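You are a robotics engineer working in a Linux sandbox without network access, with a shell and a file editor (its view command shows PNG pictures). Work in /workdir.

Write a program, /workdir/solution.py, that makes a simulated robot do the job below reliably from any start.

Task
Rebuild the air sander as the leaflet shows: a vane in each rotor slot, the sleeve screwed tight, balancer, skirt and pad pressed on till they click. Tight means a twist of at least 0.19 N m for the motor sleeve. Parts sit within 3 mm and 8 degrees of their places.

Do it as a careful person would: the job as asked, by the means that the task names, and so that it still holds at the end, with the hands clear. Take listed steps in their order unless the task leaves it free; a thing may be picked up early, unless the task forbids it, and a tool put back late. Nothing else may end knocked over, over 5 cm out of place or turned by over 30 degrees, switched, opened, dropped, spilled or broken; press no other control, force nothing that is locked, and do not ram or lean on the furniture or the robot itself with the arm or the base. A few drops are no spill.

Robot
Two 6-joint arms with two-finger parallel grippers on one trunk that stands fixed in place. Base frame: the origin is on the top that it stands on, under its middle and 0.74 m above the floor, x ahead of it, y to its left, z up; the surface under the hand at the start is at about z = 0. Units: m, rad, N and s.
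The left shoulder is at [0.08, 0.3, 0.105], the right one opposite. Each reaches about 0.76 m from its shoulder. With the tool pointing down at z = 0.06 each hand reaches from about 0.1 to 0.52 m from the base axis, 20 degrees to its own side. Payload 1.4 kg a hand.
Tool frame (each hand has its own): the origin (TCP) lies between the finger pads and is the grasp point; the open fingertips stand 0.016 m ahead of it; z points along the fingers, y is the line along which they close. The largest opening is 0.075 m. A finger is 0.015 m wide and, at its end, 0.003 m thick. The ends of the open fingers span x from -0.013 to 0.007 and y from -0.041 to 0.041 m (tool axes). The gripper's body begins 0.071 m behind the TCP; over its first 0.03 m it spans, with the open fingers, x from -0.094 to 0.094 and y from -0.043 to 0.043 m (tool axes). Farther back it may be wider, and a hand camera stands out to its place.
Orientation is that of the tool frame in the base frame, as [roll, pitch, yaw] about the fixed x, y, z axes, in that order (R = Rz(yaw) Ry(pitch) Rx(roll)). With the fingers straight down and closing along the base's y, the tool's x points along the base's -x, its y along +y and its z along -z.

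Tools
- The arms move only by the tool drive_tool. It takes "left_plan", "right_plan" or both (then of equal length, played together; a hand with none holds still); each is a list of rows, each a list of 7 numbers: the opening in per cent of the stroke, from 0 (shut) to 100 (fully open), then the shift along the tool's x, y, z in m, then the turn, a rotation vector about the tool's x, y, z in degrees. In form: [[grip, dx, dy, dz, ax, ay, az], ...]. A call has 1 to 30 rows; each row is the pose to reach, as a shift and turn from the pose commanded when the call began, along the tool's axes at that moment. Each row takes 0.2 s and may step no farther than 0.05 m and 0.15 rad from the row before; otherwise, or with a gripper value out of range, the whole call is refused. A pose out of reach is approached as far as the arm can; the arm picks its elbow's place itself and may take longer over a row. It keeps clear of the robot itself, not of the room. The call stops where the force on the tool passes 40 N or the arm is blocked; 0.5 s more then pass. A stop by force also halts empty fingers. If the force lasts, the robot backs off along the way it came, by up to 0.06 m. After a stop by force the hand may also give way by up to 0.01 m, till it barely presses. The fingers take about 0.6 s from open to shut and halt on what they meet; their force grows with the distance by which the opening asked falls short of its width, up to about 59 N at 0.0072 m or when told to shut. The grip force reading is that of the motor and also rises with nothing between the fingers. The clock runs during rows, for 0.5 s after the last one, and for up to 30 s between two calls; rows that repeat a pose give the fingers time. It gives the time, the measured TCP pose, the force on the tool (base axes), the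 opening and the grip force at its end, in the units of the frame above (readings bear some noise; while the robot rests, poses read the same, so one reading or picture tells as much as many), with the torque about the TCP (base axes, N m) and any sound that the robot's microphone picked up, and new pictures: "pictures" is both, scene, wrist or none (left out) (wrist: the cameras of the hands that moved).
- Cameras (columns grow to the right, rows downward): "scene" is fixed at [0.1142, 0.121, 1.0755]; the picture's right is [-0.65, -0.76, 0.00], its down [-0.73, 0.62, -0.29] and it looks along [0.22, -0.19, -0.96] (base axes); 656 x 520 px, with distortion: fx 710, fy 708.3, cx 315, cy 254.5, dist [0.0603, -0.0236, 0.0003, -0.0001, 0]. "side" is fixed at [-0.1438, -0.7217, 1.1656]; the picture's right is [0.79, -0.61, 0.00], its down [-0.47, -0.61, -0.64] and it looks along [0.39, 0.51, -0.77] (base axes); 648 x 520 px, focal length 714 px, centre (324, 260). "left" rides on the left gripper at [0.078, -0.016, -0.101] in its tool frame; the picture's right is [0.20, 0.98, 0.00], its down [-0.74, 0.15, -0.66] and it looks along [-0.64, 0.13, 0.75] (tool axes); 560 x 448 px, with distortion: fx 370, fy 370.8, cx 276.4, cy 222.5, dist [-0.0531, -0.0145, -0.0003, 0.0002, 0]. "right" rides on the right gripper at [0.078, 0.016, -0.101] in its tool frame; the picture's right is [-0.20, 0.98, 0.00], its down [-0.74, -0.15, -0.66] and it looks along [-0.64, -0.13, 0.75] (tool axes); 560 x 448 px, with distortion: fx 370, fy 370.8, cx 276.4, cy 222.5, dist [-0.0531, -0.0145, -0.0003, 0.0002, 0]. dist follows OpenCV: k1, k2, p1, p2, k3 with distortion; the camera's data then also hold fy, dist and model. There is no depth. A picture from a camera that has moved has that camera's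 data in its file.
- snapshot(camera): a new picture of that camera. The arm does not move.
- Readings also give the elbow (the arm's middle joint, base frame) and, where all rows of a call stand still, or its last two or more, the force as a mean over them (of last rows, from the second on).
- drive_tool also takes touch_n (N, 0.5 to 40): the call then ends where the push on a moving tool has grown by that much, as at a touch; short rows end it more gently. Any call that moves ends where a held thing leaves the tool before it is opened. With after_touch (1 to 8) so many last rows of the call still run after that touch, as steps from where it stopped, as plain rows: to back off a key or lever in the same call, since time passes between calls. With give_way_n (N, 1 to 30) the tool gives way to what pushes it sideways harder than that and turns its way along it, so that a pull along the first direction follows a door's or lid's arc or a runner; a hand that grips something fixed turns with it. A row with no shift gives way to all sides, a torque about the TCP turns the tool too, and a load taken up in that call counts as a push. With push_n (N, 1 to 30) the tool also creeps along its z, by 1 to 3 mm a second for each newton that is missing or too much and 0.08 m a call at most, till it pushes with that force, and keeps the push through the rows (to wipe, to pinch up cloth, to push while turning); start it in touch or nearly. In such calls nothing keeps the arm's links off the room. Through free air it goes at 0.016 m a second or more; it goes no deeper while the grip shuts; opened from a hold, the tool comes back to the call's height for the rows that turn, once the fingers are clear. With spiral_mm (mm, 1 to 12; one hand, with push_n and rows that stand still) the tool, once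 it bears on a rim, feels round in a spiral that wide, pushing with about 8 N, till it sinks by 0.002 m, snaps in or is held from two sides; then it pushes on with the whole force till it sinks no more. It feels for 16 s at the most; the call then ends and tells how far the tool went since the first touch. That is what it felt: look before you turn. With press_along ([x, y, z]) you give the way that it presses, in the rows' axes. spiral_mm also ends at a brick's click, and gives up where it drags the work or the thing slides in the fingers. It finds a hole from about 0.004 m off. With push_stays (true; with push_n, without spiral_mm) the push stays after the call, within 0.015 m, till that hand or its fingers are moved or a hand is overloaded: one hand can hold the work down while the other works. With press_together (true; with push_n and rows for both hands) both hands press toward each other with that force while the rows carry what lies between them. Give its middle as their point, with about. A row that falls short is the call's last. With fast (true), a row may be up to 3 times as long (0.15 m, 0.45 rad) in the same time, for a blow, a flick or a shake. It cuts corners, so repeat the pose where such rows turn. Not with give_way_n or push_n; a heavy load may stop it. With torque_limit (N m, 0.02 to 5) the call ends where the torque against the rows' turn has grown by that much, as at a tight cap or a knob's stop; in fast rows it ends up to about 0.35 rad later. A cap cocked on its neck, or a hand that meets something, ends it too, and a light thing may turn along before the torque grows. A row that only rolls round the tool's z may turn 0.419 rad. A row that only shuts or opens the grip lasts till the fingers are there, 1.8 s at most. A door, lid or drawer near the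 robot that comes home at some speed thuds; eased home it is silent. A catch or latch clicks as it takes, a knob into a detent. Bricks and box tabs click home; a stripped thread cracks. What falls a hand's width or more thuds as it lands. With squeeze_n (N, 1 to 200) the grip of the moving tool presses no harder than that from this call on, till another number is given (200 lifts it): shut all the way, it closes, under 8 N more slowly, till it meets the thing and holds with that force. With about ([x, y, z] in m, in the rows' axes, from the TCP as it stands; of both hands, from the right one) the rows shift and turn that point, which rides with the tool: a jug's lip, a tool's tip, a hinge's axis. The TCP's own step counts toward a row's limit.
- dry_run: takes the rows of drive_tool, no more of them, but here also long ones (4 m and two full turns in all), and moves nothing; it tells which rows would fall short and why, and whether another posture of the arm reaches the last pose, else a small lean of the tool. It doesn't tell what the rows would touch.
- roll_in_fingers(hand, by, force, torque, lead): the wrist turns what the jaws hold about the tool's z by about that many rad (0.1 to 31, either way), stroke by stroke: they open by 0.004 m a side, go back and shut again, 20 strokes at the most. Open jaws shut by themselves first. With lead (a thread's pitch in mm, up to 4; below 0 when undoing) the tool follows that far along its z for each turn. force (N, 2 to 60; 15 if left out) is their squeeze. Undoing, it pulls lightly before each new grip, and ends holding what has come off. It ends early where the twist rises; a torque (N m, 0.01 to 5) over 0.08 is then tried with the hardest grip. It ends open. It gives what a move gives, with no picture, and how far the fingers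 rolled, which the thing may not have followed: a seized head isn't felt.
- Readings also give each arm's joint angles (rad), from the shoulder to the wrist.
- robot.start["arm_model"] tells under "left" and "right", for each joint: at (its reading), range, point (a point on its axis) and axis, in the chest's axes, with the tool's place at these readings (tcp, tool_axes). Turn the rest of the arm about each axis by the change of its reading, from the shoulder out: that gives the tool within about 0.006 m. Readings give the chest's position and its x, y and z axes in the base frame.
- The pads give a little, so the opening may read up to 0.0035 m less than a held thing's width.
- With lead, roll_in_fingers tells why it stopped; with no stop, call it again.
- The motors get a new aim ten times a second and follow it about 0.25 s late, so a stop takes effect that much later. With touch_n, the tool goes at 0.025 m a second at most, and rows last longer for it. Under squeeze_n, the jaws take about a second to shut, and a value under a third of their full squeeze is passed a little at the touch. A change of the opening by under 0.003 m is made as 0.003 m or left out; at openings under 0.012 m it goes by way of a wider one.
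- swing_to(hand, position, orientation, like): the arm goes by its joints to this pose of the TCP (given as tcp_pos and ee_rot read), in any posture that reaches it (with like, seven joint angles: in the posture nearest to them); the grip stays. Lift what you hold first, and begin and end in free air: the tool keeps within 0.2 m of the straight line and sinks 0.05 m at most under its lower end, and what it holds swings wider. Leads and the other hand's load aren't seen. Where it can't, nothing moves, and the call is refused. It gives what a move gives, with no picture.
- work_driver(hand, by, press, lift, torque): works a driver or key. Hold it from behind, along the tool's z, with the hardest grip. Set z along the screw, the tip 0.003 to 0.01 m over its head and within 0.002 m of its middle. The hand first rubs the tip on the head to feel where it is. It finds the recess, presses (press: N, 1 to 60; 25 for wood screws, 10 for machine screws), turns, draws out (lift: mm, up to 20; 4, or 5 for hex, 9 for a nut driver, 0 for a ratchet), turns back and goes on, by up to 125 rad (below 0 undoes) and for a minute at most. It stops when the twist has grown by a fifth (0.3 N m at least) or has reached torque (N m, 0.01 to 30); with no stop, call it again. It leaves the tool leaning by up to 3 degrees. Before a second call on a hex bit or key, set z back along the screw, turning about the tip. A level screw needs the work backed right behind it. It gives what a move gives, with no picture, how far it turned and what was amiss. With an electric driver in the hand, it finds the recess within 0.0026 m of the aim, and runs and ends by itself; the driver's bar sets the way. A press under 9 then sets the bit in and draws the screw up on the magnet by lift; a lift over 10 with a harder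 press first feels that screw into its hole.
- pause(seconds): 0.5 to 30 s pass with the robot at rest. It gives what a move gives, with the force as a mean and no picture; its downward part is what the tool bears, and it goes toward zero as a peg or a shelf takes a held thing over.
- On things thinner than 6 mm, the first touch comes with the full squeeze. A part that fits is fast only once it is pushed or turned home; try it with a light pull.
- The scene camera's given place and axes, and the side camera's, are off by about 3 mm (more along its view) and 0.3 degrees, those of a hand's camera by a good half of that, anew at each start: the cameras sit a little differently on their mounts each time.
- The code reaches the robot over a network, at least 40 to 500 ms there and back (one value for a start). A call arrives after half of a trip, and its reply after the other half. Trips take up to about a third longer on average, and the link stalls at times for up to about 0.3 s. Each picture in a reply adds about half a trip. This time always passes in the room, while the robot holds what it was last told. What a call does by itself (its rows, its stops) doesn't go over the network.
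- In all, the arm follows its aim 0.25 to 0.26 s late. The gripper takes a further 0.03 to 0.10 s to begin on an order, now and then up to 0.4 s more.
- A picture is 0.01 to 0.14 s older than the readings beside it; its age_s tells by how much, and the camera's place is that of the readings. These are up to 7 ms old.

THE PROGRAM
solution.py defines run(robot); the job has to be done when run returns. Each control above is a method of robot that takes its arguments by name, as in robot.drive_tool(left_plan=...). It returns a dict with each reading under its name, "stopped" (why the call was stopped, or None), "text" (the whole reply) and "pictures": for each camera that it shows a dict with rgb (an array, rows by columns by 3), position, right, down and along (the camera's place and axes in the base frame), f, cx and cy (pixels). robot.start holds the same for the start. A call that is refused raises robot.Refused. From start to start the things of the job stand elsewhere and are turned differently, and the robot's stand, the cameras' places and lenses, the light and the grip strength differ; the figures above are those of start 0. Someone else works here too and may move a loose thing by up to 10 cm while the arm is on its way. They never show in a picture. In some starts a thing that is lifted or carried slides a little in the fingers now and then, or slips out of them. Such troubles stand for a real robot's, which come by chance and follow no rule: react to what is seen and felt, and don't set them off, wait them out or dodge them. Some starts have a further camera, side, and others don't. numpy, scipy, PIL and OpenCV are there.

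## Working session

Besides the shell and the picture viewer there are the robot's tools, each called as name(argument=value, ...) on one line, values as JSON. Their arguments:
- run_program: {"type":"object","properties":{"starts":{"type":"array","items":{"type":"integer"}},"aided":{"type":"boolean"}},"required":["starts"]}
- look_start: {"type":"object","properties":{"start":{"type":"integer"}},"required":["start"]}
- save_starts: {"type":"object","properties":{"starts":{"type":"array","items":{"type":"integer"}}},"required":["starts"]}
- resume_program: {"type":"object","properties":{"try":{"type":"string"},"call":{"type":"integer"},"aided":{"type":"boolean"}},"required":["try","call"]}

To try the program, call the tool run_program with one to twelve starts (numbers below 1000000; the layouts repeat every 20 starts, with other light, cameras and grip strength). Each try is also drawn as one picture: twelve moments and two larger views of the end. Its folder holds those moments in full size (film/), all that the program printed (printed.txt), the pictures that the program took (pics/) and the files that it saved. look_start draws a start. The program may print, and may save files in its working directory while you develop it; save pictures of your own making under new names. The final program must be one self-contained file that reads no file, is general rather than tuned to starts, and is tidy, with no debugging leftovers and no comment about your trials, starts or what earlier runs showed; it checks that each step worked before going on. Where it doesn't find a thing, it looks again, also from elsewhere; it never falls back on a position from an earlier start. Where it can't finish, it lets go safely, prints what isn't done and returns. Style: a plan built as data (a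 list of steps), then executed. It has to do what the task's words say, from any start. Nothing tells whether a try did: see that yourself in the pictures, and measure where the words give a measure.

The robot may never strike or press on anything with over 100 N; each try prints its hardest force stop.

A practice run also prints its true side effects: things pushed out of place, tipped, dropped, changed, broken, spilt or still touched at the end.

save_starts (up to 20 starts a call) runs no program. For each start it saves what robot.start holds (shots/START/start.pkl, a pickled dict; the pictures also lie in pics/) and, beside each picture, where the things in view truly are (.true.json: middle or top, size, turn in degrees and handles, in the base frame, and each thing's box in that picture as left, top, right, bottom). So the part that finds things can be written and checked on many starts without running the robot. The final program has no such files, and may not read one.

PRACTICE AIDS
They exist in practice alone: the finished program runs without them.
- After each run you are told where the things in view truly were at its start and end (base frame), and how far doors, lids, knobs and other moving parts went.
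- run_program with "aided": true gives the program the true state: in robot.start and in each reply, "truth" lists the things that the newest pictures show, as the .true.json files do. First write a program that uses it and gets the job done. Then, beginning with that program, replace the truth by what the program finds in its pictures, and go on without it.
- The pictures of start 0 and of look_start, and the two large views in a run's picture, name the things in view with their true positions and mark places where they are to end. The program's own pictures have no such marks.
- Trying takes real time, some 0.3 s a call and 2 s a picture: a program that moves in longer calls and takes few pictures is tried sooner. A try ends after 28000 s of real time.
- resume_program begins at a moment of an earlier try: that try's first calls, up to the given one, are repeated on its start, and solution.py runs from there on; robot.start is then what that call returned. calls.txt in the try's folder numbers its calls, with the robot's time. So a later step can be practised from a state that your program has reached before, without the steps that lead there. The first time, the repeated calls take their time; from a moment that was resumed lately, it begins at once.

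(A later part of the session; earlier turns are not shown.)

```bash
cd /workdir; ls; ls src dev; wc -l src/*.py; cat dev/mk; cat dev/y1.py; cat dev/dbg.py
```

```text
__pycache__
dev
pics
runs
shots
solution.py
src
start0
v
dev:
a1.py
a2.py
a3.py
a4.py
a5.py
a6.py
a7.py
a8.py
a9.py
an.py
b1.py
b2.py
c19.pkl
cachev.py
cal.pkl
d1.py
d10.py
d11.py
d12.py
d2.py
d3.py
d4.py
d5.py
d6.py
d7.py
d8.py
d9.py
dbg.py
det.py
dv.py
dw.py
e1.py
e2.py
e3.py
e4.py
e5.py
e6.py
ed.py
fc.py
geo.py
kin.py
lg
mk
mont.py
o1.txt
o2.txt
o3.txt
o4.txt
off.py
ov.py
ovs.py
p1.py
p2.py
p3.py
p4.py
p5.py
p6.py
qs.py
rows20.pkl
rows26.pkl
rows29.pkl
rows38.pkl
steps.pkl
t.py
t2.py
t3.py
vis.py
vs.py
why.py
x1.py
x10.py
x11.py
x2.py
x3.py
x4.py
x5.py
x6.py
x7.py
x8.py
x9.py
xlib.py
y1.py
y2.py

src:
a_base.py
b_vis.py
c_models.py
d_chain.py
e_arm.py
f_cell.py
g_find.py
h_hand.py
i_build.py
j_run.py
    97 src/a_base.py
   348 src/b_vis.py
   106 src/c_models.py
    66 src/d_chain.py
   197 src/e_arm.py
   211 src/f_cell.py
   295 src/g_find.py
   241 src/h_hand.py
   361 src/i_build.py
    27 src/j_run.py
  1949 total
#!/bin/bash
# mk script.py [run start call]
cd /workdir; cat src/[a-z]_*.py dev/dbg.py > solution.py
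if [ -n "$2" ]; then python3 - "$@" >> solution.py <<'F'
import sys,pickle,base64,glob
_,_,r,s,c=sys.argv; d=glob.glob(f'/workdir/runs/{int(r):03d}_start{s}*')[0]
st=pickle.load(open(d+'/more.pkl','rb'))['states'][int(c)]
print('RESUME=pickle.loads(base64.b64decode(%r))'%base64.b64encode(pickle.dumps(st)))
F
else echo "RESUME=None" >> solution.py; fi
cat dev/$1 >> solution.py; python3 -m py_compile solution.py
STOP=99
def run(robot):
    b=Builder(proxied(robot)); first=0; failure=None
    try:
        if RESUME: dbg.restore(b,RESUME); first=RESUME['cell']['step']
        else: failure=b.attempt(b.set_up,tries=2)
        for i in range(first,min(STOP,len(PLAN))):
            if failure: break
            dbg.step=i; dbg.mark(b,'STEP %d %s'%(i,PLAN[i].kind))
            failure=b.attempt(getattr(b,PLAN[i].action),PLAN[i],tries=3)
        print('failure',failure,'at',getattr(dbg,'step',None)); dbg.step=getattr(dbg,'step',0)+(not failure); dbg.mark(b,'END')
        b.attempt(b.clear_hands,tries=2)
    except Exception:
        import traceback; dbg.say('CRASH',traceback.format_exc()); print("CRASH")
    finally: dbg.dump(); print('real %.0f'%(time.time()-dbg.t0))
import pickle, time, os, base64
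STD=('head pan','time','stops so far','left_tcp','left_ee','left_ft','left_torque','left_finger','left_grip','left_joint','left_elbow','right_tcp','right_ee','right_ft','right_torque','right_finger','right_grip','right_joint','right_elbow','chest','left_mean','right_mean','left joints allow','right joints allow')
ARMKEYS='aim lag slack base tip local mount offset play cov opening hold weight grip'.split()
class Dbg:
    def __init__(s): s.quiet=False; s.n=0; s.truth={}; s.t0=time.time(); s.log=[]; s.fits=[]; s.pic=0; s.sim=0; s.last=None; s.f=None; s.states={}; s.calls=[]; s.cands=[]; s.conf=[]
    def say(s,*a):
        if s.f is None: s.f=open('log.txt','w')
        print(f'[{s.n} {s.sim:.0f}s]',*[np.round(x,2) if isinstance(x,(np.ndarray,float)) else x for x in a],file=s.f,flush=True)
    def called(s,cell,name,k,r):
        s.n+=1; s.sim=r.get('time',s.sim)
        if 'time' in r: s.last=r; s.calls.append((s.n,name,k,{a:b for a,b in r.items() if a not in('pictures','truth')}))
        if 'truth' in r and name=='snapshot':
            s.truth={}
            for t in r['truth']: s.truth.setdefault(t['name'],[]).append(t)
        extra=[l for l in r['text'].split('\n') if not l.startswith(STD)] if name!='snapshot' else []
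        if extra or r.get('stopped'): s.say('  !',name,r.get('stopped'),extra)
    def looked(s,cell,a,view,fit,prior):
        view.n=s.n; view.hand=a.hand
        s.say(f'  look {a.hand} q={fit.quality:.2f} n={fit.count} d=',twist_to(fit.T,np.eye(4),np.zeros(3)+[0,0,.08])*1e3)
        s.log.append(dict(n=s.n,hand=a.hand,T=view.T,tool=a.pose(),gap=a.gap,q=a.q,quality=fit.quality,truth=s.truth,other=(cell.other(a).pose(),cell.other(a).gap),
            parts=[(p.kind,p.T,p.seated) for p in cell.parts],load=[(b.load.kind,b.pose()@b.hold) for b in cell.arms if b.load]))
    def moved(s,arm,wanted,went,free):
        if np.abs(wanted).max()<.08: s.say('      step',arm.hand[0],np.round(wanted*1e3).astype(int),np.round(went*1e3).astype(int))
    def fitted(s,part,views,fit,T,others):
        s.say(f'    fit {part.kind} q={fit.quality:.2f} n={fit.count} at',fit.T[:3,3]*1e3,'up',fit.T[:2,2]/DEG,'yaw %.1f'%(yaw(fit.T)/DEG),'d',twist_to(fit.T,T,part.middle(T))*1e3)
        s.fits.append(dict(n=s.n,kind=part.kind,views=[getattr(v,'n',0) for v in views],T=fit.T,T0=T,quality=fit.quality))
        for v in views: s.show(v,[(part.solids,fit.T)]+list(others),f'{part.kind} {fit.quality:.2f}',part.middle(fit.T),{'vane':.025,'sleeve':.055}.get(part.kind,.042))
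    def show(s,view,things,tag,centre=None,half=.045,size=340):
        centre=things[0][1][:3,3] if centre is None else centre
        u=view.project(centre); r=int(np.clip(half*view.f[0]/np.linalg.norm(centre-view.eye),20,220)); h,w=view.rgb.shape[:2]
        x0=int(np.clip(u[0]-r,0,w-2*r)); y0=int(np.clip(u[1]-r,0,h-2*r)); f=size/(2*r)
        im=cv2.resize(view.rgb[y0:y0+2*r,x0:x0+2*r],(size,size),interpolation=cv2.INTER_CUBIC)
        for i,(so,T) in enumerate(things):
            if i and np.linalg.norm(T[:2,3]-centre[:2])>.06: continue
            p,uv,n=view.outline(so,T,[t for j,t in enumerate(things) if j!=i])
            for u in uv:
                c=((u-[x0,y0]+.5)*f-.5)*16
                cv2.circle(im,(int(c[0]),int(c[1])),12 if i==0 else 9,[(0,255,0),(255,0,255),(0,255,255)][min(i,2)],-1,cv2.LINE_AA,4)
        im=im[::-1,::-1,::-1].copy(); cv2.putText(im,f'{getattr(view,"n",0)} {getattr(view,"hand","s")[0]} {tag}',(3,14),0,.5,(255,255,255),1,cv2.LINE_AA)
        s.pic+=1; cv2.imwrite(f'o_{s.n:04d}_{s.pic:04d}.jpg',im,[1,90])
    def mark(s,cell,tag):
        s.states[s.n]=dict(tag=tag,n=s.n,arms=[dict({k:(tuple(a.grip) if k=='grip' and a.grip else copy.deepcopy(getattr(a,k))) for k in ARMKEYS},load=cell.parts.index(a.load) if a.load else None) for a in cell.arms],
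            parts=[{k:copy.deepcopy(v) for k,v in vars(p).items() if k not in('solids','height','cloud','radius','period')} for p in cell.parts],S=getattr(s,'S',None),cell=dict(room=[T for _,T in cell.room[1:]],slots={k:cell.parts.index(v) for k,v in getattr(cell,'slots',{}).items()},step=getattr(s,'step',0)),start={k:v for k,v in {**cell.robot.start,**(s.last or {})}.items() if k not in('pictures','truth')})
        s.say('=== mark',s.n,tag,'real %.0f'%(time.time()-s.t0)); s.dump()
    def restore(s,cell,st):
        s.n=st['n']; s.S=st['S']; s.last=cell.robot.start
        for a,d in zip(cell.arms,st['arms']):
            for k,v in d.items(): setattr(a,k,v)
            a.grip=Grip(*d['grip']) if d.get('grip') else None
            a.load=None if d['load'] is None else cell.parts[d['load']]
        for p,d in zip(cell.parts,st['parts']): vars(p).update(d)
        if 'cell' in st:
            cell.room[1:]=[(LEAFLET,T) for T in st['cell']['room']]; cell.slots={k:cell.parts[v] for k,v in st['cell']['slots'].items()}
    def dump(s):
        pickle.dump(s.log,open('log.pkl','wb')); pickle.dump(dict(states=s.states,fits=s.fits,calls=s.calls),open('more.pkl','wb'))
dbg=Dbg()
np.set_printoptions(precision=2,suppress=True,linewidth=200)
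TRUE={'rear plate':'rear end plate','rotor':'rotor','cylinder':'motor cylinder','vane':'vane','front plate':'front end plate','sleeve':'motor sleeve','balancer':'balancer','skirt':'dust skirt','pad':'sanding pad'}
class Proxy:
    def __init__(s,robot,start): s._r=robot; s.start=start
    def __getattr__(s,k): return getattr(s._r,k)
def proxied(robot): return Proxy(robot,RESUME['start']) if RESUME else robot
```

```bash
cd /workdir/src; cat a_base.py b_vis.py c_models.py
```

```text
import contextlib
import copy
import functools
import itertools
from collections import namedtuple

import cv2
import numpy as np
from scipy.spatial import ConvexHull
from scipy.spatial.transform import Rotation

MM = 0.001
DEG = np.pi / 180
UP = np.array([0.0, 0.0, 1.0])
HANDS = ("left", "right")


# ---------------------------------------------------------------- poses

def rot(vector):
    return cv2.Rodrigues(np.array(vector, float))[0]


def rotvec(R):
    return Rotation.from_matrix(R).as_rotvec()


def unit(v):
    return np.asarray(v, float) / max(np.linalg.norm(v), 1e-12)


def pose(R, p=(0, 0, 0)):
    T = np.eye(4)
    T[:3, :3], T[:3, 3] = R, p
    return T


def shift(x=0.0, y=0.0, z=0.0):
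    return pose(np.eye(3), [x, y, z])


def turn(x=0.0, y=0.0, z=0.0):
    return pose(rot([x, y, z]))


def inv(T):
    return pose(T[:3, :3].T, -T[:3, :3].T @ T[:3, 3])


def apply(T, points):
    return np.asarray(points) @ T[:3, :3].T + T[:3, 3]


def moved(T, twist, about):
    """The pose shifted by twist[:3] and turned by twist[3:] about a point."""
    R = rot(twist[3:])
    return pose(R, about + twist[:3] - R @ about) @ T


def twist_to(goal, T, about):
    """The twist that moved() needs to bring T to the goal."""
    D = goal @ inv(T)
    return np.r_[apply(D, about) - about, rotvec(D[:3, :3])]


def skew(v):
    return np.cross(np.eye(3), v)


def wrap(angle, period=2 * np.pi):
    return (angle + period / 2) % period - period / 2


def tilt(T):
    return np.arccos(np.clip(T[2, 2], -1, 1))


def levelled(T, about):
    """The pose with that axis made upright which nearly is."""
    axis = T[:3, np.abs(T[2, :3]).argmax()]
    lean = np.cross(axis * np.sign(axis[2]), UP)
    return moved(T, np.r_[0, 0, 0, lean], about) if np.linalg.norm(lean) < 0.3 else T


def yaw(T):
    return np.arctan2(T[1, 0] - T[0, 1], T[0, 0] + T[1, 1])


def toward(heading):
    return np.array([np.cos(heading), np.sin(heading), 0.0])


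def tool_axes(heading, lean=0.0, roll=0.0):
    """The fingers down, then leaning toward the heading, then rolled about themselves."""
    return rot([0, 0, heading]) @ rot([0, -lean, 0]) @ np.diag([-1.0, 1, -1]) @ rot([0, 0, roll])


# ---------------------------------------------------------------- solids

class Lathe:
    """A turned solid. The profile runs anticlockwise through (radius, height, mark) in mm.

    The mark says when a ring shows in a picture: "c" also as a crease, "-" never, else as an outline."""

    def __init__(self, profile, place=np.eye(4), step=2.0):
        self.place, self.back = place, inv(place)
        self.rz = np.array([p[:2] for p in profile], float) * MM
        marks = [p[2] if len(p) > 2 else "o" for p in profile]
        self.run = np.roll(self.rz, -1, 0) - self.rz
        length = np.linalg.norm(self.run, axis=1)
        self.normal = np.c_[self.run[:, 1], -self.run[:, 0]] / length[:, None]
        self.real = self.rz[:, 0] + np.roll(self.rz[:, 0], -1) > 0
        self.middle = apply(place, [0, 0, (self.rz[:, 1].max() + self.rz[:, 1].min()) / 2])
        self.reach = np.hypot(self.rz[:, 0].max(), np.ptp(self.rz[:, 1]) / 2)
        ring, angle, wall, share = [], [], [], []
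        for i, mark in enumerate(marks):
            if self.rz[i, 0] > 0:
                n = int(np.clip(round(6.28 * self.rz[i, 0] / MM / step / 8), 2, 9)) * 8
                ring += [i] * n
                angle += list(np.arange(n) * 2 * np.pi / n)
            if self.real[i] and self.normal[i, 0] > 0.2 and length[i] > 1.9 * MM and mark != "-":
                n = max(1, round(length[i] / MM / step))
                wall += [i] * n
                share += list((np.arange(n) + 0.5) / n)
        ring, c, s = np.array(ring), np.cos(angle), np.sin(angle)
        points = np.c_[self.rz[ring, 0] * c, self.rz[ring, 0] * s, self.rz[ring, 1]]
        faces = [np.c_[n[:, 0] * c, n[:, 0] * s, n[:, 1]] for n in (self.normal[ring - 1], self.normal[ring])]
        marks = np.array(marks)[ring]
        self.cloud = apply(place, points)
        self.rows = np.stack([points, np.c_[-s, c, 0 * c]] + faces, 1)[marks != "-"]
        self.creases = marks[marks != "-"] == "c"
        self.wall, self.share = np.array(wall * 2, int), np.array(share * 2)
        self.side = np.repeat([1.0, -1.0], len(wall))

    def edges(self, eye):
        """The points, tangents and outward normals (0 on a crease) of the edges that face the eye."""
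        e = apply(self.back, eye)
        rims = facing(self.rows, self.creases, e)
        r, z = (self.rz[self.wall] + self.run[self.wall] * self.share[:, None]).T
        nr, nz = self.normal[self.wall].T
        cosine = (r - nz * (e[2] - z) / nr) / max(np.hypot(e[0], e[1]), 1e-6)
        angle = np.arctan2(e[1], e[0]) + self.side * np.arccos(np.clip(cosine, -1, 1))
        c, s = np.cos(angle), np.sin(angle)
        walls = np.stack([np.c_[r * c, r * s, z], np.c_[-nz * c, -nz * s, nr], np.c_[nr * c, nr * s, nz]], 1)
        rows = np.r_[rims, walls[np.abs(cosine) < 1]] @ self.place[:3, :3].T
        rows[:, 0] += self.place[:3, 3]
        return rows

    def hides(self, points, eye):
        p, e = apply(self.back, points), apply(self.back, eye)
        d = (e - p) / np.linalg.norm(e - p, axis=1)[:, None]
        (nr, nz), start, run = self.normal[self.real].T, self.rz[self.real], self.run[self.real]
        h = nr * start[:, 0] + nz * start[:, 1] - nz * p[:, 2:]
        g = -nz * d[:, 2:]
        a = nr ** 2 * (d[:, :2] ** 2).sum(1)[:, None] - g * g
        b = nr ** 2 * (d[:, :2] * p[:, :2]).sum(1)[:, None] - g * h
        disc = b * b - a * (nr ** 2 * (p[:, :2] ** 2).sum(1)[:, None] - h * h)
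        hit = np.zeros(len(p), bool)
        for sign in (1, -1):
            s = (-b + sign * np.sqrt(np.maximum(disc, 0))) / np.where(np.abs(a) < 1e-12, 1e-12, a)
            r = np.hypot(p[:, :1] + s * d[:, :1], p[:, 1:2] + s * d[:, 1:2]) - start[:, 0]
            z = p[:, 2:] + s * d[:, 2:] - start[:, 1]
            along = (r * run[:, 0] + z * run[:, 1]) / (run ** 2).sum(1)
            on_face = (along >= 0) & (along <= 1) & (np.abs(r * nr + z * nz) < 1e-5)
            hit |= ((disc > -1e-14) & (s > 0.8 * MM) & on_face).any(1)
        return hit

    def distance(self, points):
        p = apply(self.back, points)
        start, run = self.rz[self.real], self.run[self.real]
        r, z = np.hypot(p[:, :1], p[:, 1:2]) - start[:, 0], p[:, 2:] - start[:, 1]
        along = np.clip((r * run[:, 0] + z * run[:, 1]) / (run ** 2).sum(1), 0, 1)
        crossing = ((z > 0) != (z > run[:, 1])) & ((z * run[:, 0] - r * run[:, 1]) * run[:, 1] > 0)
        return np.hypot(r - along * run[:, 0], z - along * run[:, 1]).min(1) * (1 - 2 * (crossing.sum(1) % 2))


class Block:
    """A convex solid with the given corners in mm. use(a, b) picks the edges that show in pictures."""

    def __init__(self, corners, step=4.0, creases=False, grown=0.0, use=lambda a, b: True):
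        corners = np.array(corners, float)
        hull = ConvexHull(corners * MM)
        self.planes = np.unique(hull.equations.round(7), axis=0) - [0, 0, 0, grown * MM]
        self.middle = (corners.max(0) + corners.min(0)) / 2 * MM
        self.reach = np.linalg.norm(corners * MM - self.middle, axis=1).max() + grown * MM
        self.creases, rows, cloud = creases, [], list(corners * MM)
        for i, (face, others) in enumerate(zip(hull.simplices, hull.neighbors)):
            for k, j in enumerate(others):
                a, b = corners[np.sort(np.delete(face, k))]
                f, g = hull.equations[[i, j], :3]
                if i < j and f @ g < 0.99:
                    n = max(1, int(np.linalg.norm(b - a) / step))
                    points = (a + (b - a) * (np.arange(n)[:, None] + 1) / (n + 1)) * MM
                    cloud += list(points)
                    rows += [(p, unit(b - a), f, g) for p in points] if use(a, b) else []
        self.rows, self.cloud = np.array(rows).reshape(-1, 4, 3), np.array(cloud)

    def edges(self, eye):
        return facing(self.rows, self.creases, eye)

    def hides(self, points, eye):
        far = np.linalg.norm(eye - points, axis=1)
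        rate = (eye - points) / far[:, None] @ self.planes[:, :3].T
        s = -(points @ self.planes[:, :3].T + self.planes[:, 3]) / np.where(np.abs(rate) < 1e-9, 1e-9, rate)
        enter = np.maximum(np.where(rate < 0, s, -9).max(1), 0)
        return np.minimum(np.where(rate >= 0, s, 9).min(1), far) - enter > 0.3 * MM

    def distance(self, points):
        return (points @ self.planes[:, :3].T + self.planes[:, 3]).max(1)


def unseen(a, b):
    return False


def box(x0, x1, y0, y1, z0, z1, **options):
    return Block([(x, y, z) for x in (x0, x1) for y in (y0, y1) for z in (z0, z1)], **options)


def facing(rows, creases, eye):
    """Of edge points (place, tangent and the normals of both faces), those that the eye sees as an edge."""
    p, t, f, g = rows.transpose(1, 0, 2)
    a, b = ((eye - p) * f).sum(1) > 0, ((eye - p) * g).sum(1) > 0
    return np.stack([p, t, (f + g) * (a != b)[:, None]], 1)[(a != b) | (a & b & creases)]


def hidden(points, eye, bodies):
    """Which points the bodies, each a list of solids with its pose, hide from the eye."""
    out = np.zeros(len(points), bool)
    for solids, T in bodies:
        back = inv(T)
        p, e = apply(back, points), apply(back, eye)
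        d = (p - e) / np.linalg.norm(p - e, axis=1)[:, None]
        for solid in solids:
            to = solid.middle - e
            near = ~out & (to @ to - (d @ to) ** 2 < solid.reach ** 2)
            if near.any():
                out[near] = solid.hides(p[near], e)
    return out


def clearance(solids, T, bodies, enough=0.02):
    """The least distance between the solids at a pose and the bodies, as far as it is under enough."""
    middles, reaches = np.array([s.middle for s in solids]), np.array([s.reach for s in solids])
    for others, P in bodies:
        there = inv(P) @ T
        back, places = inv(there), apply(there, middles)
        for other in others:
            if (np.linalg.norm(places - other.middle, axis=1) - reaches).min() - other.reach < enough:
                for i in np.flatnonzero(other.distance(places) - reaches < enough):
                    enough = min(enough, other.distance(apply(there, solids[i].cloud)).min(),
                                 solids[i].distance(apply(back, other.cloud)).min())
    return enough


# ---------------------------------------------------------------- pictures

class View:
    """A picture with its camera's lens and pose, and the bodies that stood in the way when it was taken."""

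    def __init__(self, picture):
        self.rgb = picture["rgb"]
        self.smooth = cv2.GaussianBlur(self.rgb.astype(np.float32), (0, 0), 0.7)
        u, _, v = np.linalg.svd(np.c_[picture["right"], picture["down"], picture["along"]])
        self.T = pose(u @ v, picture["position"])
        self.f = np.array([picture["f"], picture.get("fy", picture["f"])])
        self.c = np.array([picture["cx"], picture["cy"]])
        self.dist = np.array(picture.get("dist", np.zeros(5)), float)
        self.screens = []

    @property
    def eye(self):
        return self.T[:3, 3]

    def red(self):
        """The same picture with nothing but its red things in it, as bright in shadow as in light."""
        view, redness = copy.copy(self), self.smooth @ np.float32([1, -2, 1])
        peak = cv2.blur(cv2.dilate(cv2.blur(redness, (3, 3)), np.ones((15, 15))), (7, 7))
        view.smooth = np.dstack([redness * 50 / np.maximum(peak, 28)] * 3)
        return view

    def project(self, points):
        X = (np.asarray(points) - self.eye) @ self.T[:3, :3]
        xy = X[..., :2] / np.maximum(X[..., 2:], 1e-3)
        x, y = xy[..., 0], xy[..., 1]
        k1, k2, p1, p2, k3 = self.dist
        r2 = np.minimum(x * x + y * y, 1.5)
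        bend = np.stack([2 * p1 * x * y + p2 * (r2 + 2 * x * x), p1 * (r2 + 2 * y * y) + 2 * p2 * x * y], -1)
        return (xy * (1 + r2 * (k1 + r2 * (k2 + r2 * k3)))[..., None] + bend) * self.f + self.c

    def inside(self, uv, border=3):
        return ((uv > border) & (uv < np.array(self.rgb.shape[1::-1]) - 1 - border)).all(-1)

    def rays(self, uv):
        lens = np.array([[self.f[0], 0, self.c[0]], [0, self.f[1], self.c[1]], [0, 0, 1]])
        xy = cv2.undistortPoints(np.array(uv, float).reshape(-1, 1, 2), lens, self.dist)[:, 0]
        return np.c_[xy, np.ones(len(xy))] @ self.T[:3, :3].T

    def sight_line(self, pixel):
        return self.eye, self.rays([pixel])[0]

    def on_level(self, uv, z):
        d = self.rays(uv)
        return self.eye + d * ((z - self.eye[2]) / np.minimum(d[:, 2], -1e-6))[:, None]

    def sample(self, uv, image=None):
        uv = np.asarray(uv, np.float32)
        image = self.smooth if image is None else image
        return cv2.remap(image, uv[..., 0], uv[..., 1], cv2.INTER_LINEAR, borderMode=cv2.BORDER_REPLICATE)

    def outline(self, solids, T, others=()):
        """The edge points of a body that show: places, pixels and normals in the picture (outward, on an outline)."""
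        eye = apply(inv(T), self.eye)
        rows = np.concatenate([s.edges(eye) for s in solids]) @ T[:3, :3].T
        rows[:, 0] += T[:3, 3]
        rows = rows[self.inside(self.project(rows[:, 0]))]
        p, t, out = rows[~hidden(rows[:, 0], self.eye, [(solids, T), *others, *self.screens])].transpose(1, 0, 2)
        uv = self.project(p)
        along = self.project(p + t * 1e-4) - uv
        normal = np.c_[along[:, 1], -along[:, 0]] / np.maximum(np.linalg.norm(along, axis=1), 1e-9)[:, None]
        outward = ((self.project(p + out * 1e-4) - uv) * normal).sum(1)
        return p, uv, normal * np.where(outward < 0, -1, 1)[:, None]

    def silhouette(self, points):
        """The pixels within the hull of some points."""
        corners = cv2.convexHull(self.project(points).clip(-2000, 2000).round().astype(np.int32))
        return cv2.fillConvexPoly(np.zeros(self.rgb.shape[:2], np.uint8), corners, 1)

    def slopes(self, p, uv, about):
        """How the pixels of points move for a shift and for a turn about a point."""
        grad = np.stack([self.project(p + d) - uv for d in np.eye(3) * 1e-5], -1) * 1e5
        return np.concatenate([grad, np.cross((p - about)[:, None], grad)], -1)

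    def match(self, uv, normal, spread):
        """For each edge point, the offset to the likeliest edge in the picture and that edge's strength."""
        reach = int(2.5 * spread + 2.5)
        offsets = np.arange(-reach, reach + 0.1, 0.5)
        line = uv[:, None] + normal[:, None] * offsets[None, :, None]
        along = np.c_[-normal[:, 1], normal[:, 0]][:, None] * 1.3
        colour = (self.sample(line - along) + self.sample(line) + self.sample(line + along)) / 3
        g = np.linalg.norm(colour[:, 2:] - colour[:, :-2], axis=2)
        left, mid, right = g[:, :-2], g[:, 1:-1], g[:, 2:]
        strength = edge_strength(mid)
        score = strength * ((mid >= left) & (mid > right)) * np.exp(-0.5 * (offsets[2:-2] / (1.3 * spread)) ** 2)
        i, k = np.arange(len(uv)), score.argmax(1)
        a, b, c = left[i, k], mid[i, k], right[i, k]
        offset = offsets[2:-2][k] + 0.25 * (a - c) / np.minimum(a - 2 * b + c, -1e-6)
        return np.where(score[i, k] > 0, offset, 0), strength[i, k] * (score[i, k] > 0)

    @functools.lru_cache(4)
    def ridges(self):
        """How strong an edge runs through each pixel, for eight directions of the edge's normal."""
        gx, gy = [cv2.Sobel(self.smooth, -1, *d, scale=0.125) for d in ((1, 0), (0, 1))]
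        xx, yy, xy = [cv2.transform(a, np.ones((1, 3))) for a in (gx * gx, gy * gy, gx * gy)]
        g, angle = np.sqrt(xx + yy), 0.5 * np.arctan2(2 * xy, xx - yy)
        v, u = np.indices(g.shape, dtype=np.float32)
        sides = [cv2.remap(g, u + s * np.cos(angle), v + s * np.sin(angle), cv2.INTER_LINEAR) for s in (-1, 1)]
        on = (g >= sides[0]) & (g > sides[1]) & (g > 5)
        maps, askew = np.zeros((8, *g.shape), np.uint8), wrap(angle[on] - np.arange(8)[:, None] * np.pi / 8, np.pi)
        maps[:, on] = edge_strength(g[on]) * np.maximum(0, 1 - (askew / 0.5) ** 2) * 255
        return maps

    @functools.lru_cache(10)
    def edge_maps(self, blur):
        """How near each pixel lies to a strong edge of each direction."""
        return np.array([np.minimum(cv2.GaussianBlur(m * np.float32(2.5 * blur), (0, 0), blur), 204).astype(np.uint8) for m in self.ridges()])

    def probes(self, solids, T, about, others):
        """Some of a body's edge points that show: pixels, normals and slopes."""
        p, uv, normal = self.outline(solids, T, others)
        keep = np.linspace(0, len(p) - 1, min(len(p), 150)).astype(int)
        return uv[keep], normal[keep], self.slopes(p[keep], uv[keep], about)

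    def votes(self, probes, twists, blur):
        """For each of many small twists of a body, how many of its probes come to lie on edges."""
        (uv, normal, slopes), maps = probes, self.edge_maps(blur)
        sector = np.rint(np.arctan2(normal[:, 1], normal[:, 0]) * 8 / np.pi).astype(int) % 8
        u, v = [np.clip(uv[:, i] + 0.5 + twists @ slopes[:, i].T, 0, maps.shape[2 - i] - 1).astype(int) for i in (0, 1)]
        return maps[sector, v, u].sum(1, dtype=int) / 255


def edge_strength(step):
    return np.minimum(step ** 2 / (step ** 2 + 10.0 ** 2) * np.sqrt(np.sqrt(step + 10)) / 2.7, 1)


def spread_of(shifts, turns, R=np.eye(3)):
    """The covariance of a pose with these standard deviations along and about the axes R."""
    axes = np.kron(np.eye(2), R)
    return axes @ np.diag(np.r_[np.broadcast_to(shifts, 3), np.broadcast_to(turns, 3)] ** 2) @ axes.T


def search(views, solids, T, prior, about, others, count):
    """Poses within the prior at which many of a body's edges lie on edges in the pictures, the best first."""
    seen = [(view, view.probes(solids, T, about, others)) for view in views]
    seen, root = [(view, probes) for view, probes in seen if len(probes[0])], np.linalg.cholesky(prior)
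    if not seen:
        return []
    across = np.concatenate([np.einsum("ni,nij->nj", normal, slopes) for _, (_, normal, slopes) in seen]) @ root
    gains, axes = np.linalg.eigh(across.T @ across / len(across))
    pixels = np.sqrt(np.maximum(gains, 1e-9))
    random = np.random.default_rng(0)
    samples = np.r_[np.zeros((1, 6)), random.normal(size=(3000, 6)) * 1.3]
    blurs = [b for b in (6, 3) if b < pixels.max() * 0.8] + [1.5, 1.5]
    for blur in blurs:
        score = sum(view.votes(probes, samples @ (root @ axes).T, blur) for view, probes in seen) / len(across)
        score, best = score - 0.004 * (samples ** 2).sum(1), []
        while len(best) < 12 and score.max() > -1:
            best.append(samples[score.argmax()])
            score[np.linalg.norm((samples - best[-1]) * pixels, axis=1) < 1.2 * blur] = -2
        steps = random.normal(size=(len(best), 150, 6)) * np.minimum(0.5 * blur / pixels, 0.7)
        steps[:, 0] = 0
        samples = (np.array(best)[:, None] + steps).reshape(-1, 6)
    return [moved(T, root @ axes @ s, about) for s in best[:count]]


class Fit:
    """A body's pose in some pictures, the share of its edges that bear it out, and its covariance about a point."""

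    def __init__(self, views, solids, T, prior, about, others=(), start=None, spreads=(2, 1.4, 1, 0.7)):
        info = np.linalg.inv(prior)
        self.T = T if start is None else start
        for spread in spreads:
            off = twist_to(self.T, T, about)
            H, b, support, self.count = info.copy(), -info @ off, 0.0, 0
            for view in views:
                p, uv, normal = view.outline(solids, self.T, others)
                if len(p):
                    offset, weight = view.match(uv, normal, spread)
                    J = np.einsum("ni,nij->nj", normal, view.slopes(p, uv, about))
                    w = weight / (1 + (offset / spread) ** 2) / (1.0 + 0.25 * spread ** 2)
                    H, b = H + J.T * w @ J, b + J.T @ (w * offset)
                    support += (weight * np.exp(-0.5 * (offset / 0.8) ** 2)).sum()
                    self.count += len(p)
            self.T = moved(self.T, np.linalg.solve(H, b), about)
        self.cov, self.quality = np.linalg.inv(H), support / max(self.count, 1)
        self.score = support / (self.count + 5) - 0.003 * off @ info @ off


def locate(views, solids, T, prior, about, others=(), tries=3):
    """The best fit of a body that is thought to be at T, give or take the prior."""
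    starts = search(views, solids, T, prior, about, others, tries) or [T]
    return max((Fit(views, solids, T, prior, about, others, start) for start in starts), key=lambda fit: fit.score)


# ---------------------------------------------------------------- the hand, the work station and the parts

MOUNT = {"left": pose(rot(np.radians([-34.35, -27.92, 74.68])), [0.0775, -0.0157, -0.1012]),
         "right": pose(rot(np.radians([-29.48, -36.2, 96.83])), [0.0775, 0.0157, -0.1013])}
STROKE = 0.075


@functools.lru_cache(128)
def fingers(gap, grown=0.0):
    """The two fingers in the tool frame, for an opening in mm."""
    def section(side, z, back, inner, outer):
        return [(x, side * (gap / 2 + y), z) for x, y in ((8.4, inner), (8.4, outer), (back, inner), (back, inner + 1))]

    def lengthwise(a, b):
        return abs(a[2] - b[2]) > 5

    solids = []
    for side in (1, -1):
        tip, knee = section(side, 11.2, -4.4, -1.2, 1.65), section(side, -14.9, -26.9, -0.05, 6.25)
        waist, root = section(side, -43.4, -51.6, 1.2, 18.1), section(side, -70, -75, 2.4, 29)
        solids += [Block(tip + knee, 1.5, grown=grown, use=lambda a, b: lengthwise(a, b) or min(a[2], b[2]) > 0),
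                   Block(knee + waist, 2.5, grown=grown, use=lengthwise), Block(waist + root, 8, grown=grown, use=unseen)]
    return solids


TIP, JAW_FRONT, JAW_BACK = 16.3 * MM, 8.2 * MM, -8 * MM


@functools.lru_cache(128)
def jaws(gap, grown=0.0):
    """The room that the two fingers take up in the tool frame, for an opening in mm."""
    def section(side, z, back, outer):
        return [(x, side * (gap / 2 + y), z) for x, y in ((8.3, 0), (8.3, outer), (back, 0), (back, min(outer, 3)))]

    solids = []
    for side in (1, -1):
        tip, knee, root = section(side, 16.3, -8, 3.3), section(side, -15, -27, 7), section(side, -70, -75, 29)
        solids += [Block(tip + knee, 4, grown=grown, use=unseen), Block(knee + root, 8, grown=grown, use=unseen)]
    return solids


PALM = [box(-60, 22, -72, 72, -110, -68, step=15, use=unseen), box(-94, 12, -72, 72, -110, -62, step=15, use=unseen)]
WRIST = [box(-88, 0, -44, 44, -215, -110, step=15, use=unseen), box(0, 104, -42, 42, -150, -104, step=15, use=unseen),
         box(70, 104, -42, 42, -110, -86, step=15, use=unseen)]

BOARD_TOP, PLATE_TOP = 0.012, 0.0252
BOARD = box(-155, 165, -365, 355, 0, 12, step=7, creases=True, use=lambda a, b: min(a[2], b[2]) > 0)
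PLATE = box(-65, 65, -90, 70, 14.4, 25.2)
BLOCK = box(10, 60, 130, 180, 12, 23.6, creases=True)
RACK = box(93.4, 117.5, 121.5, 318, 12, 18.4, step=6, creases=True)
SLABS = [BOARD, PLATE, BLOCK, RACK]
ALONG_HANDLE = pose(rot([np.pi / 2, 0, 0]), [0, 0, 0.0519])
SANDER = [
    Lathe([(0, 25, "-"), (31, 25, "-"), (31, 45, "-"), (30.5, 52), (29.8, 57), (29.1, 62), (26, 66, "-"), (22, 67.5, "-"), (0, 67.5, "-")]),
    Lathe([(0, 67.5, "-"), (23.55, 67.9), (23.55, 79.4), (22.85, 80.1), (21.5, 80.1, "-"), (20.5, 79, "-"), (20.5, 74, "-"), (0, 74, "-")]),
    Lathe([(31, 25, "-"), (38, 25, "-"), (38, 48, "-"), (31, 48, "-")]),
    Lathe([(0, 20, "-"), (11.6, 20, "-"), (11.6, 40), (11.6, 66), (0, 66, "-")], ALONG_HANDLE),
    Lathe([(0, 66, "-"), (5.85, 66), (5.85, 94), (0, 94, "-")], ALONG_HANDLE),
    box(38, 70, -14, 14, 36, 49, use=unseen)]
STATION = SLABS + SANDER
RACK_PLACES = [pose(rot([0, 0, -np.pi / 2]), [0.105, 0.143 + 0.038 * k, BOARD_TOP]) for k in range(5)]
TABLE = [box(-900, 900, -1200, 1200, -50, 0, step=999, use=unseen)]
SHEET = [Block([(x + d, y, z) for x, z in ((0, 5), (160, 266)) for y in (-210, 210) for d in (0, 2)], 8)]
LEAFLET = [Block([(x, y, z) for x, z in ((-7, 0), (220, 0), (220, 272), (158, 272)) for y in (-216, 216)], 20, use=unseen)]

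SLOTS = 5
SLOT_PITCH = 2 * np.pi / SLOTS


def sector(inner, outer, z0, z1, **options):
    """A slice of a disc with the given (radius, angle) corners inside and outside."""
    return Block([(r * np.cos(a), r * np.sin(a), z) for r, a in inner + outer for z in (z0, z1)], 1.5, True, **options)


def rotor_solids():
    def shows(a, b):
        return a[2] == b[2] or abs(wrap(np.arctan2(a[1], a[0]), SLOT_PITCH)) < 0.2

    half = np.arcsin(1.95 / 14)
    lobes = [sector([(3.3, a + SLOT_PITCH / 2)], [(14, a + b) for b in np.linspace(half, SLOT_PITCH - half, 5)], 10, 30, use=shows)
             for a in np.arange(SLOTS) * SLOT_PITCH]
    return lobes + [Lathe([(0, 0, "-"), (3.3, 0), (4.1, 0.8), (4.1, 10, "-"), (5, 10, "-"), (5, 30), (5, 55.1, "c"), (4.1, 56), (0, 56, "-")])]


def balancer_solids():
    def shows(a, b):
        return abs(a[1] + b[1]) > 1

    weight = sector([], [(16.5, np.pi + a) for a in np.linspace(-1.11, 1.11, 5)], 0, 12, use=shows)
    return [Lathe([(5, 0, "-"), (10, 0), (10, 10.6, "c"), (8.6, 12), (0, 12, "-"), (0, 9, "-"), (5, 9, "-")]), weight,
            Lathe([(0, 12, "-"), (5, 12), (5, 19, "c"), (4, 20), (0, 20, "-")], shift(PIN))]


PIN = 0.002
SHAPES = {
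    "rear plate": [Lathe([(0, 0, "-"), (19.8, 0), (19.8, 14.7, "c"), (16.8, 14.7, "-"), (16.8, 17, "c"), (5.3, 17), (4.5, 16.2), (4.5, 6, "-"), (0, 6, "-")])],
    "rotor": rotor_solids(),
    "cylinder": [Lathe([(17.1, 0), (19.9, 0), (19.9, 21.8, "c"), (17.1, 21.8, "c")])],
    "vane": [box(-5, 5, -1.5, 1.5, 0, 20, step=1.0)],
    "front plate": [Lathe([(5.4, 0), (19.9, 0), (19.9, 10.6, "c"), (6.3, 10.7), (5.4, 9.8)])],
    "sleeve": [Lathe([(23.6, 0, "-"), (27.45, 0), (27.45, 48.3, "c"), (24.5, 48.3, "-"), (24.5, 54.8), (11.8, 54.8, "c"), (11.8, 52, "-"), (23.6, 52, "-")])],
    "balancer": balancer_solids(),
    "skirt": [Lathe([(24.9, 0), (28.55, 0), (28.55, 17.5, "c"), (24.9, 17.5, "c")])],
    "pad": [Lathe([(5, 0, "-"), (17.8, 0), (17.8, 11.5, "-"), (25.15, 11.5), (25.15, 21.8, "c"), (0, 21.8, "-"), (0, 8, "-"), (5, 8, "-")])]}
```

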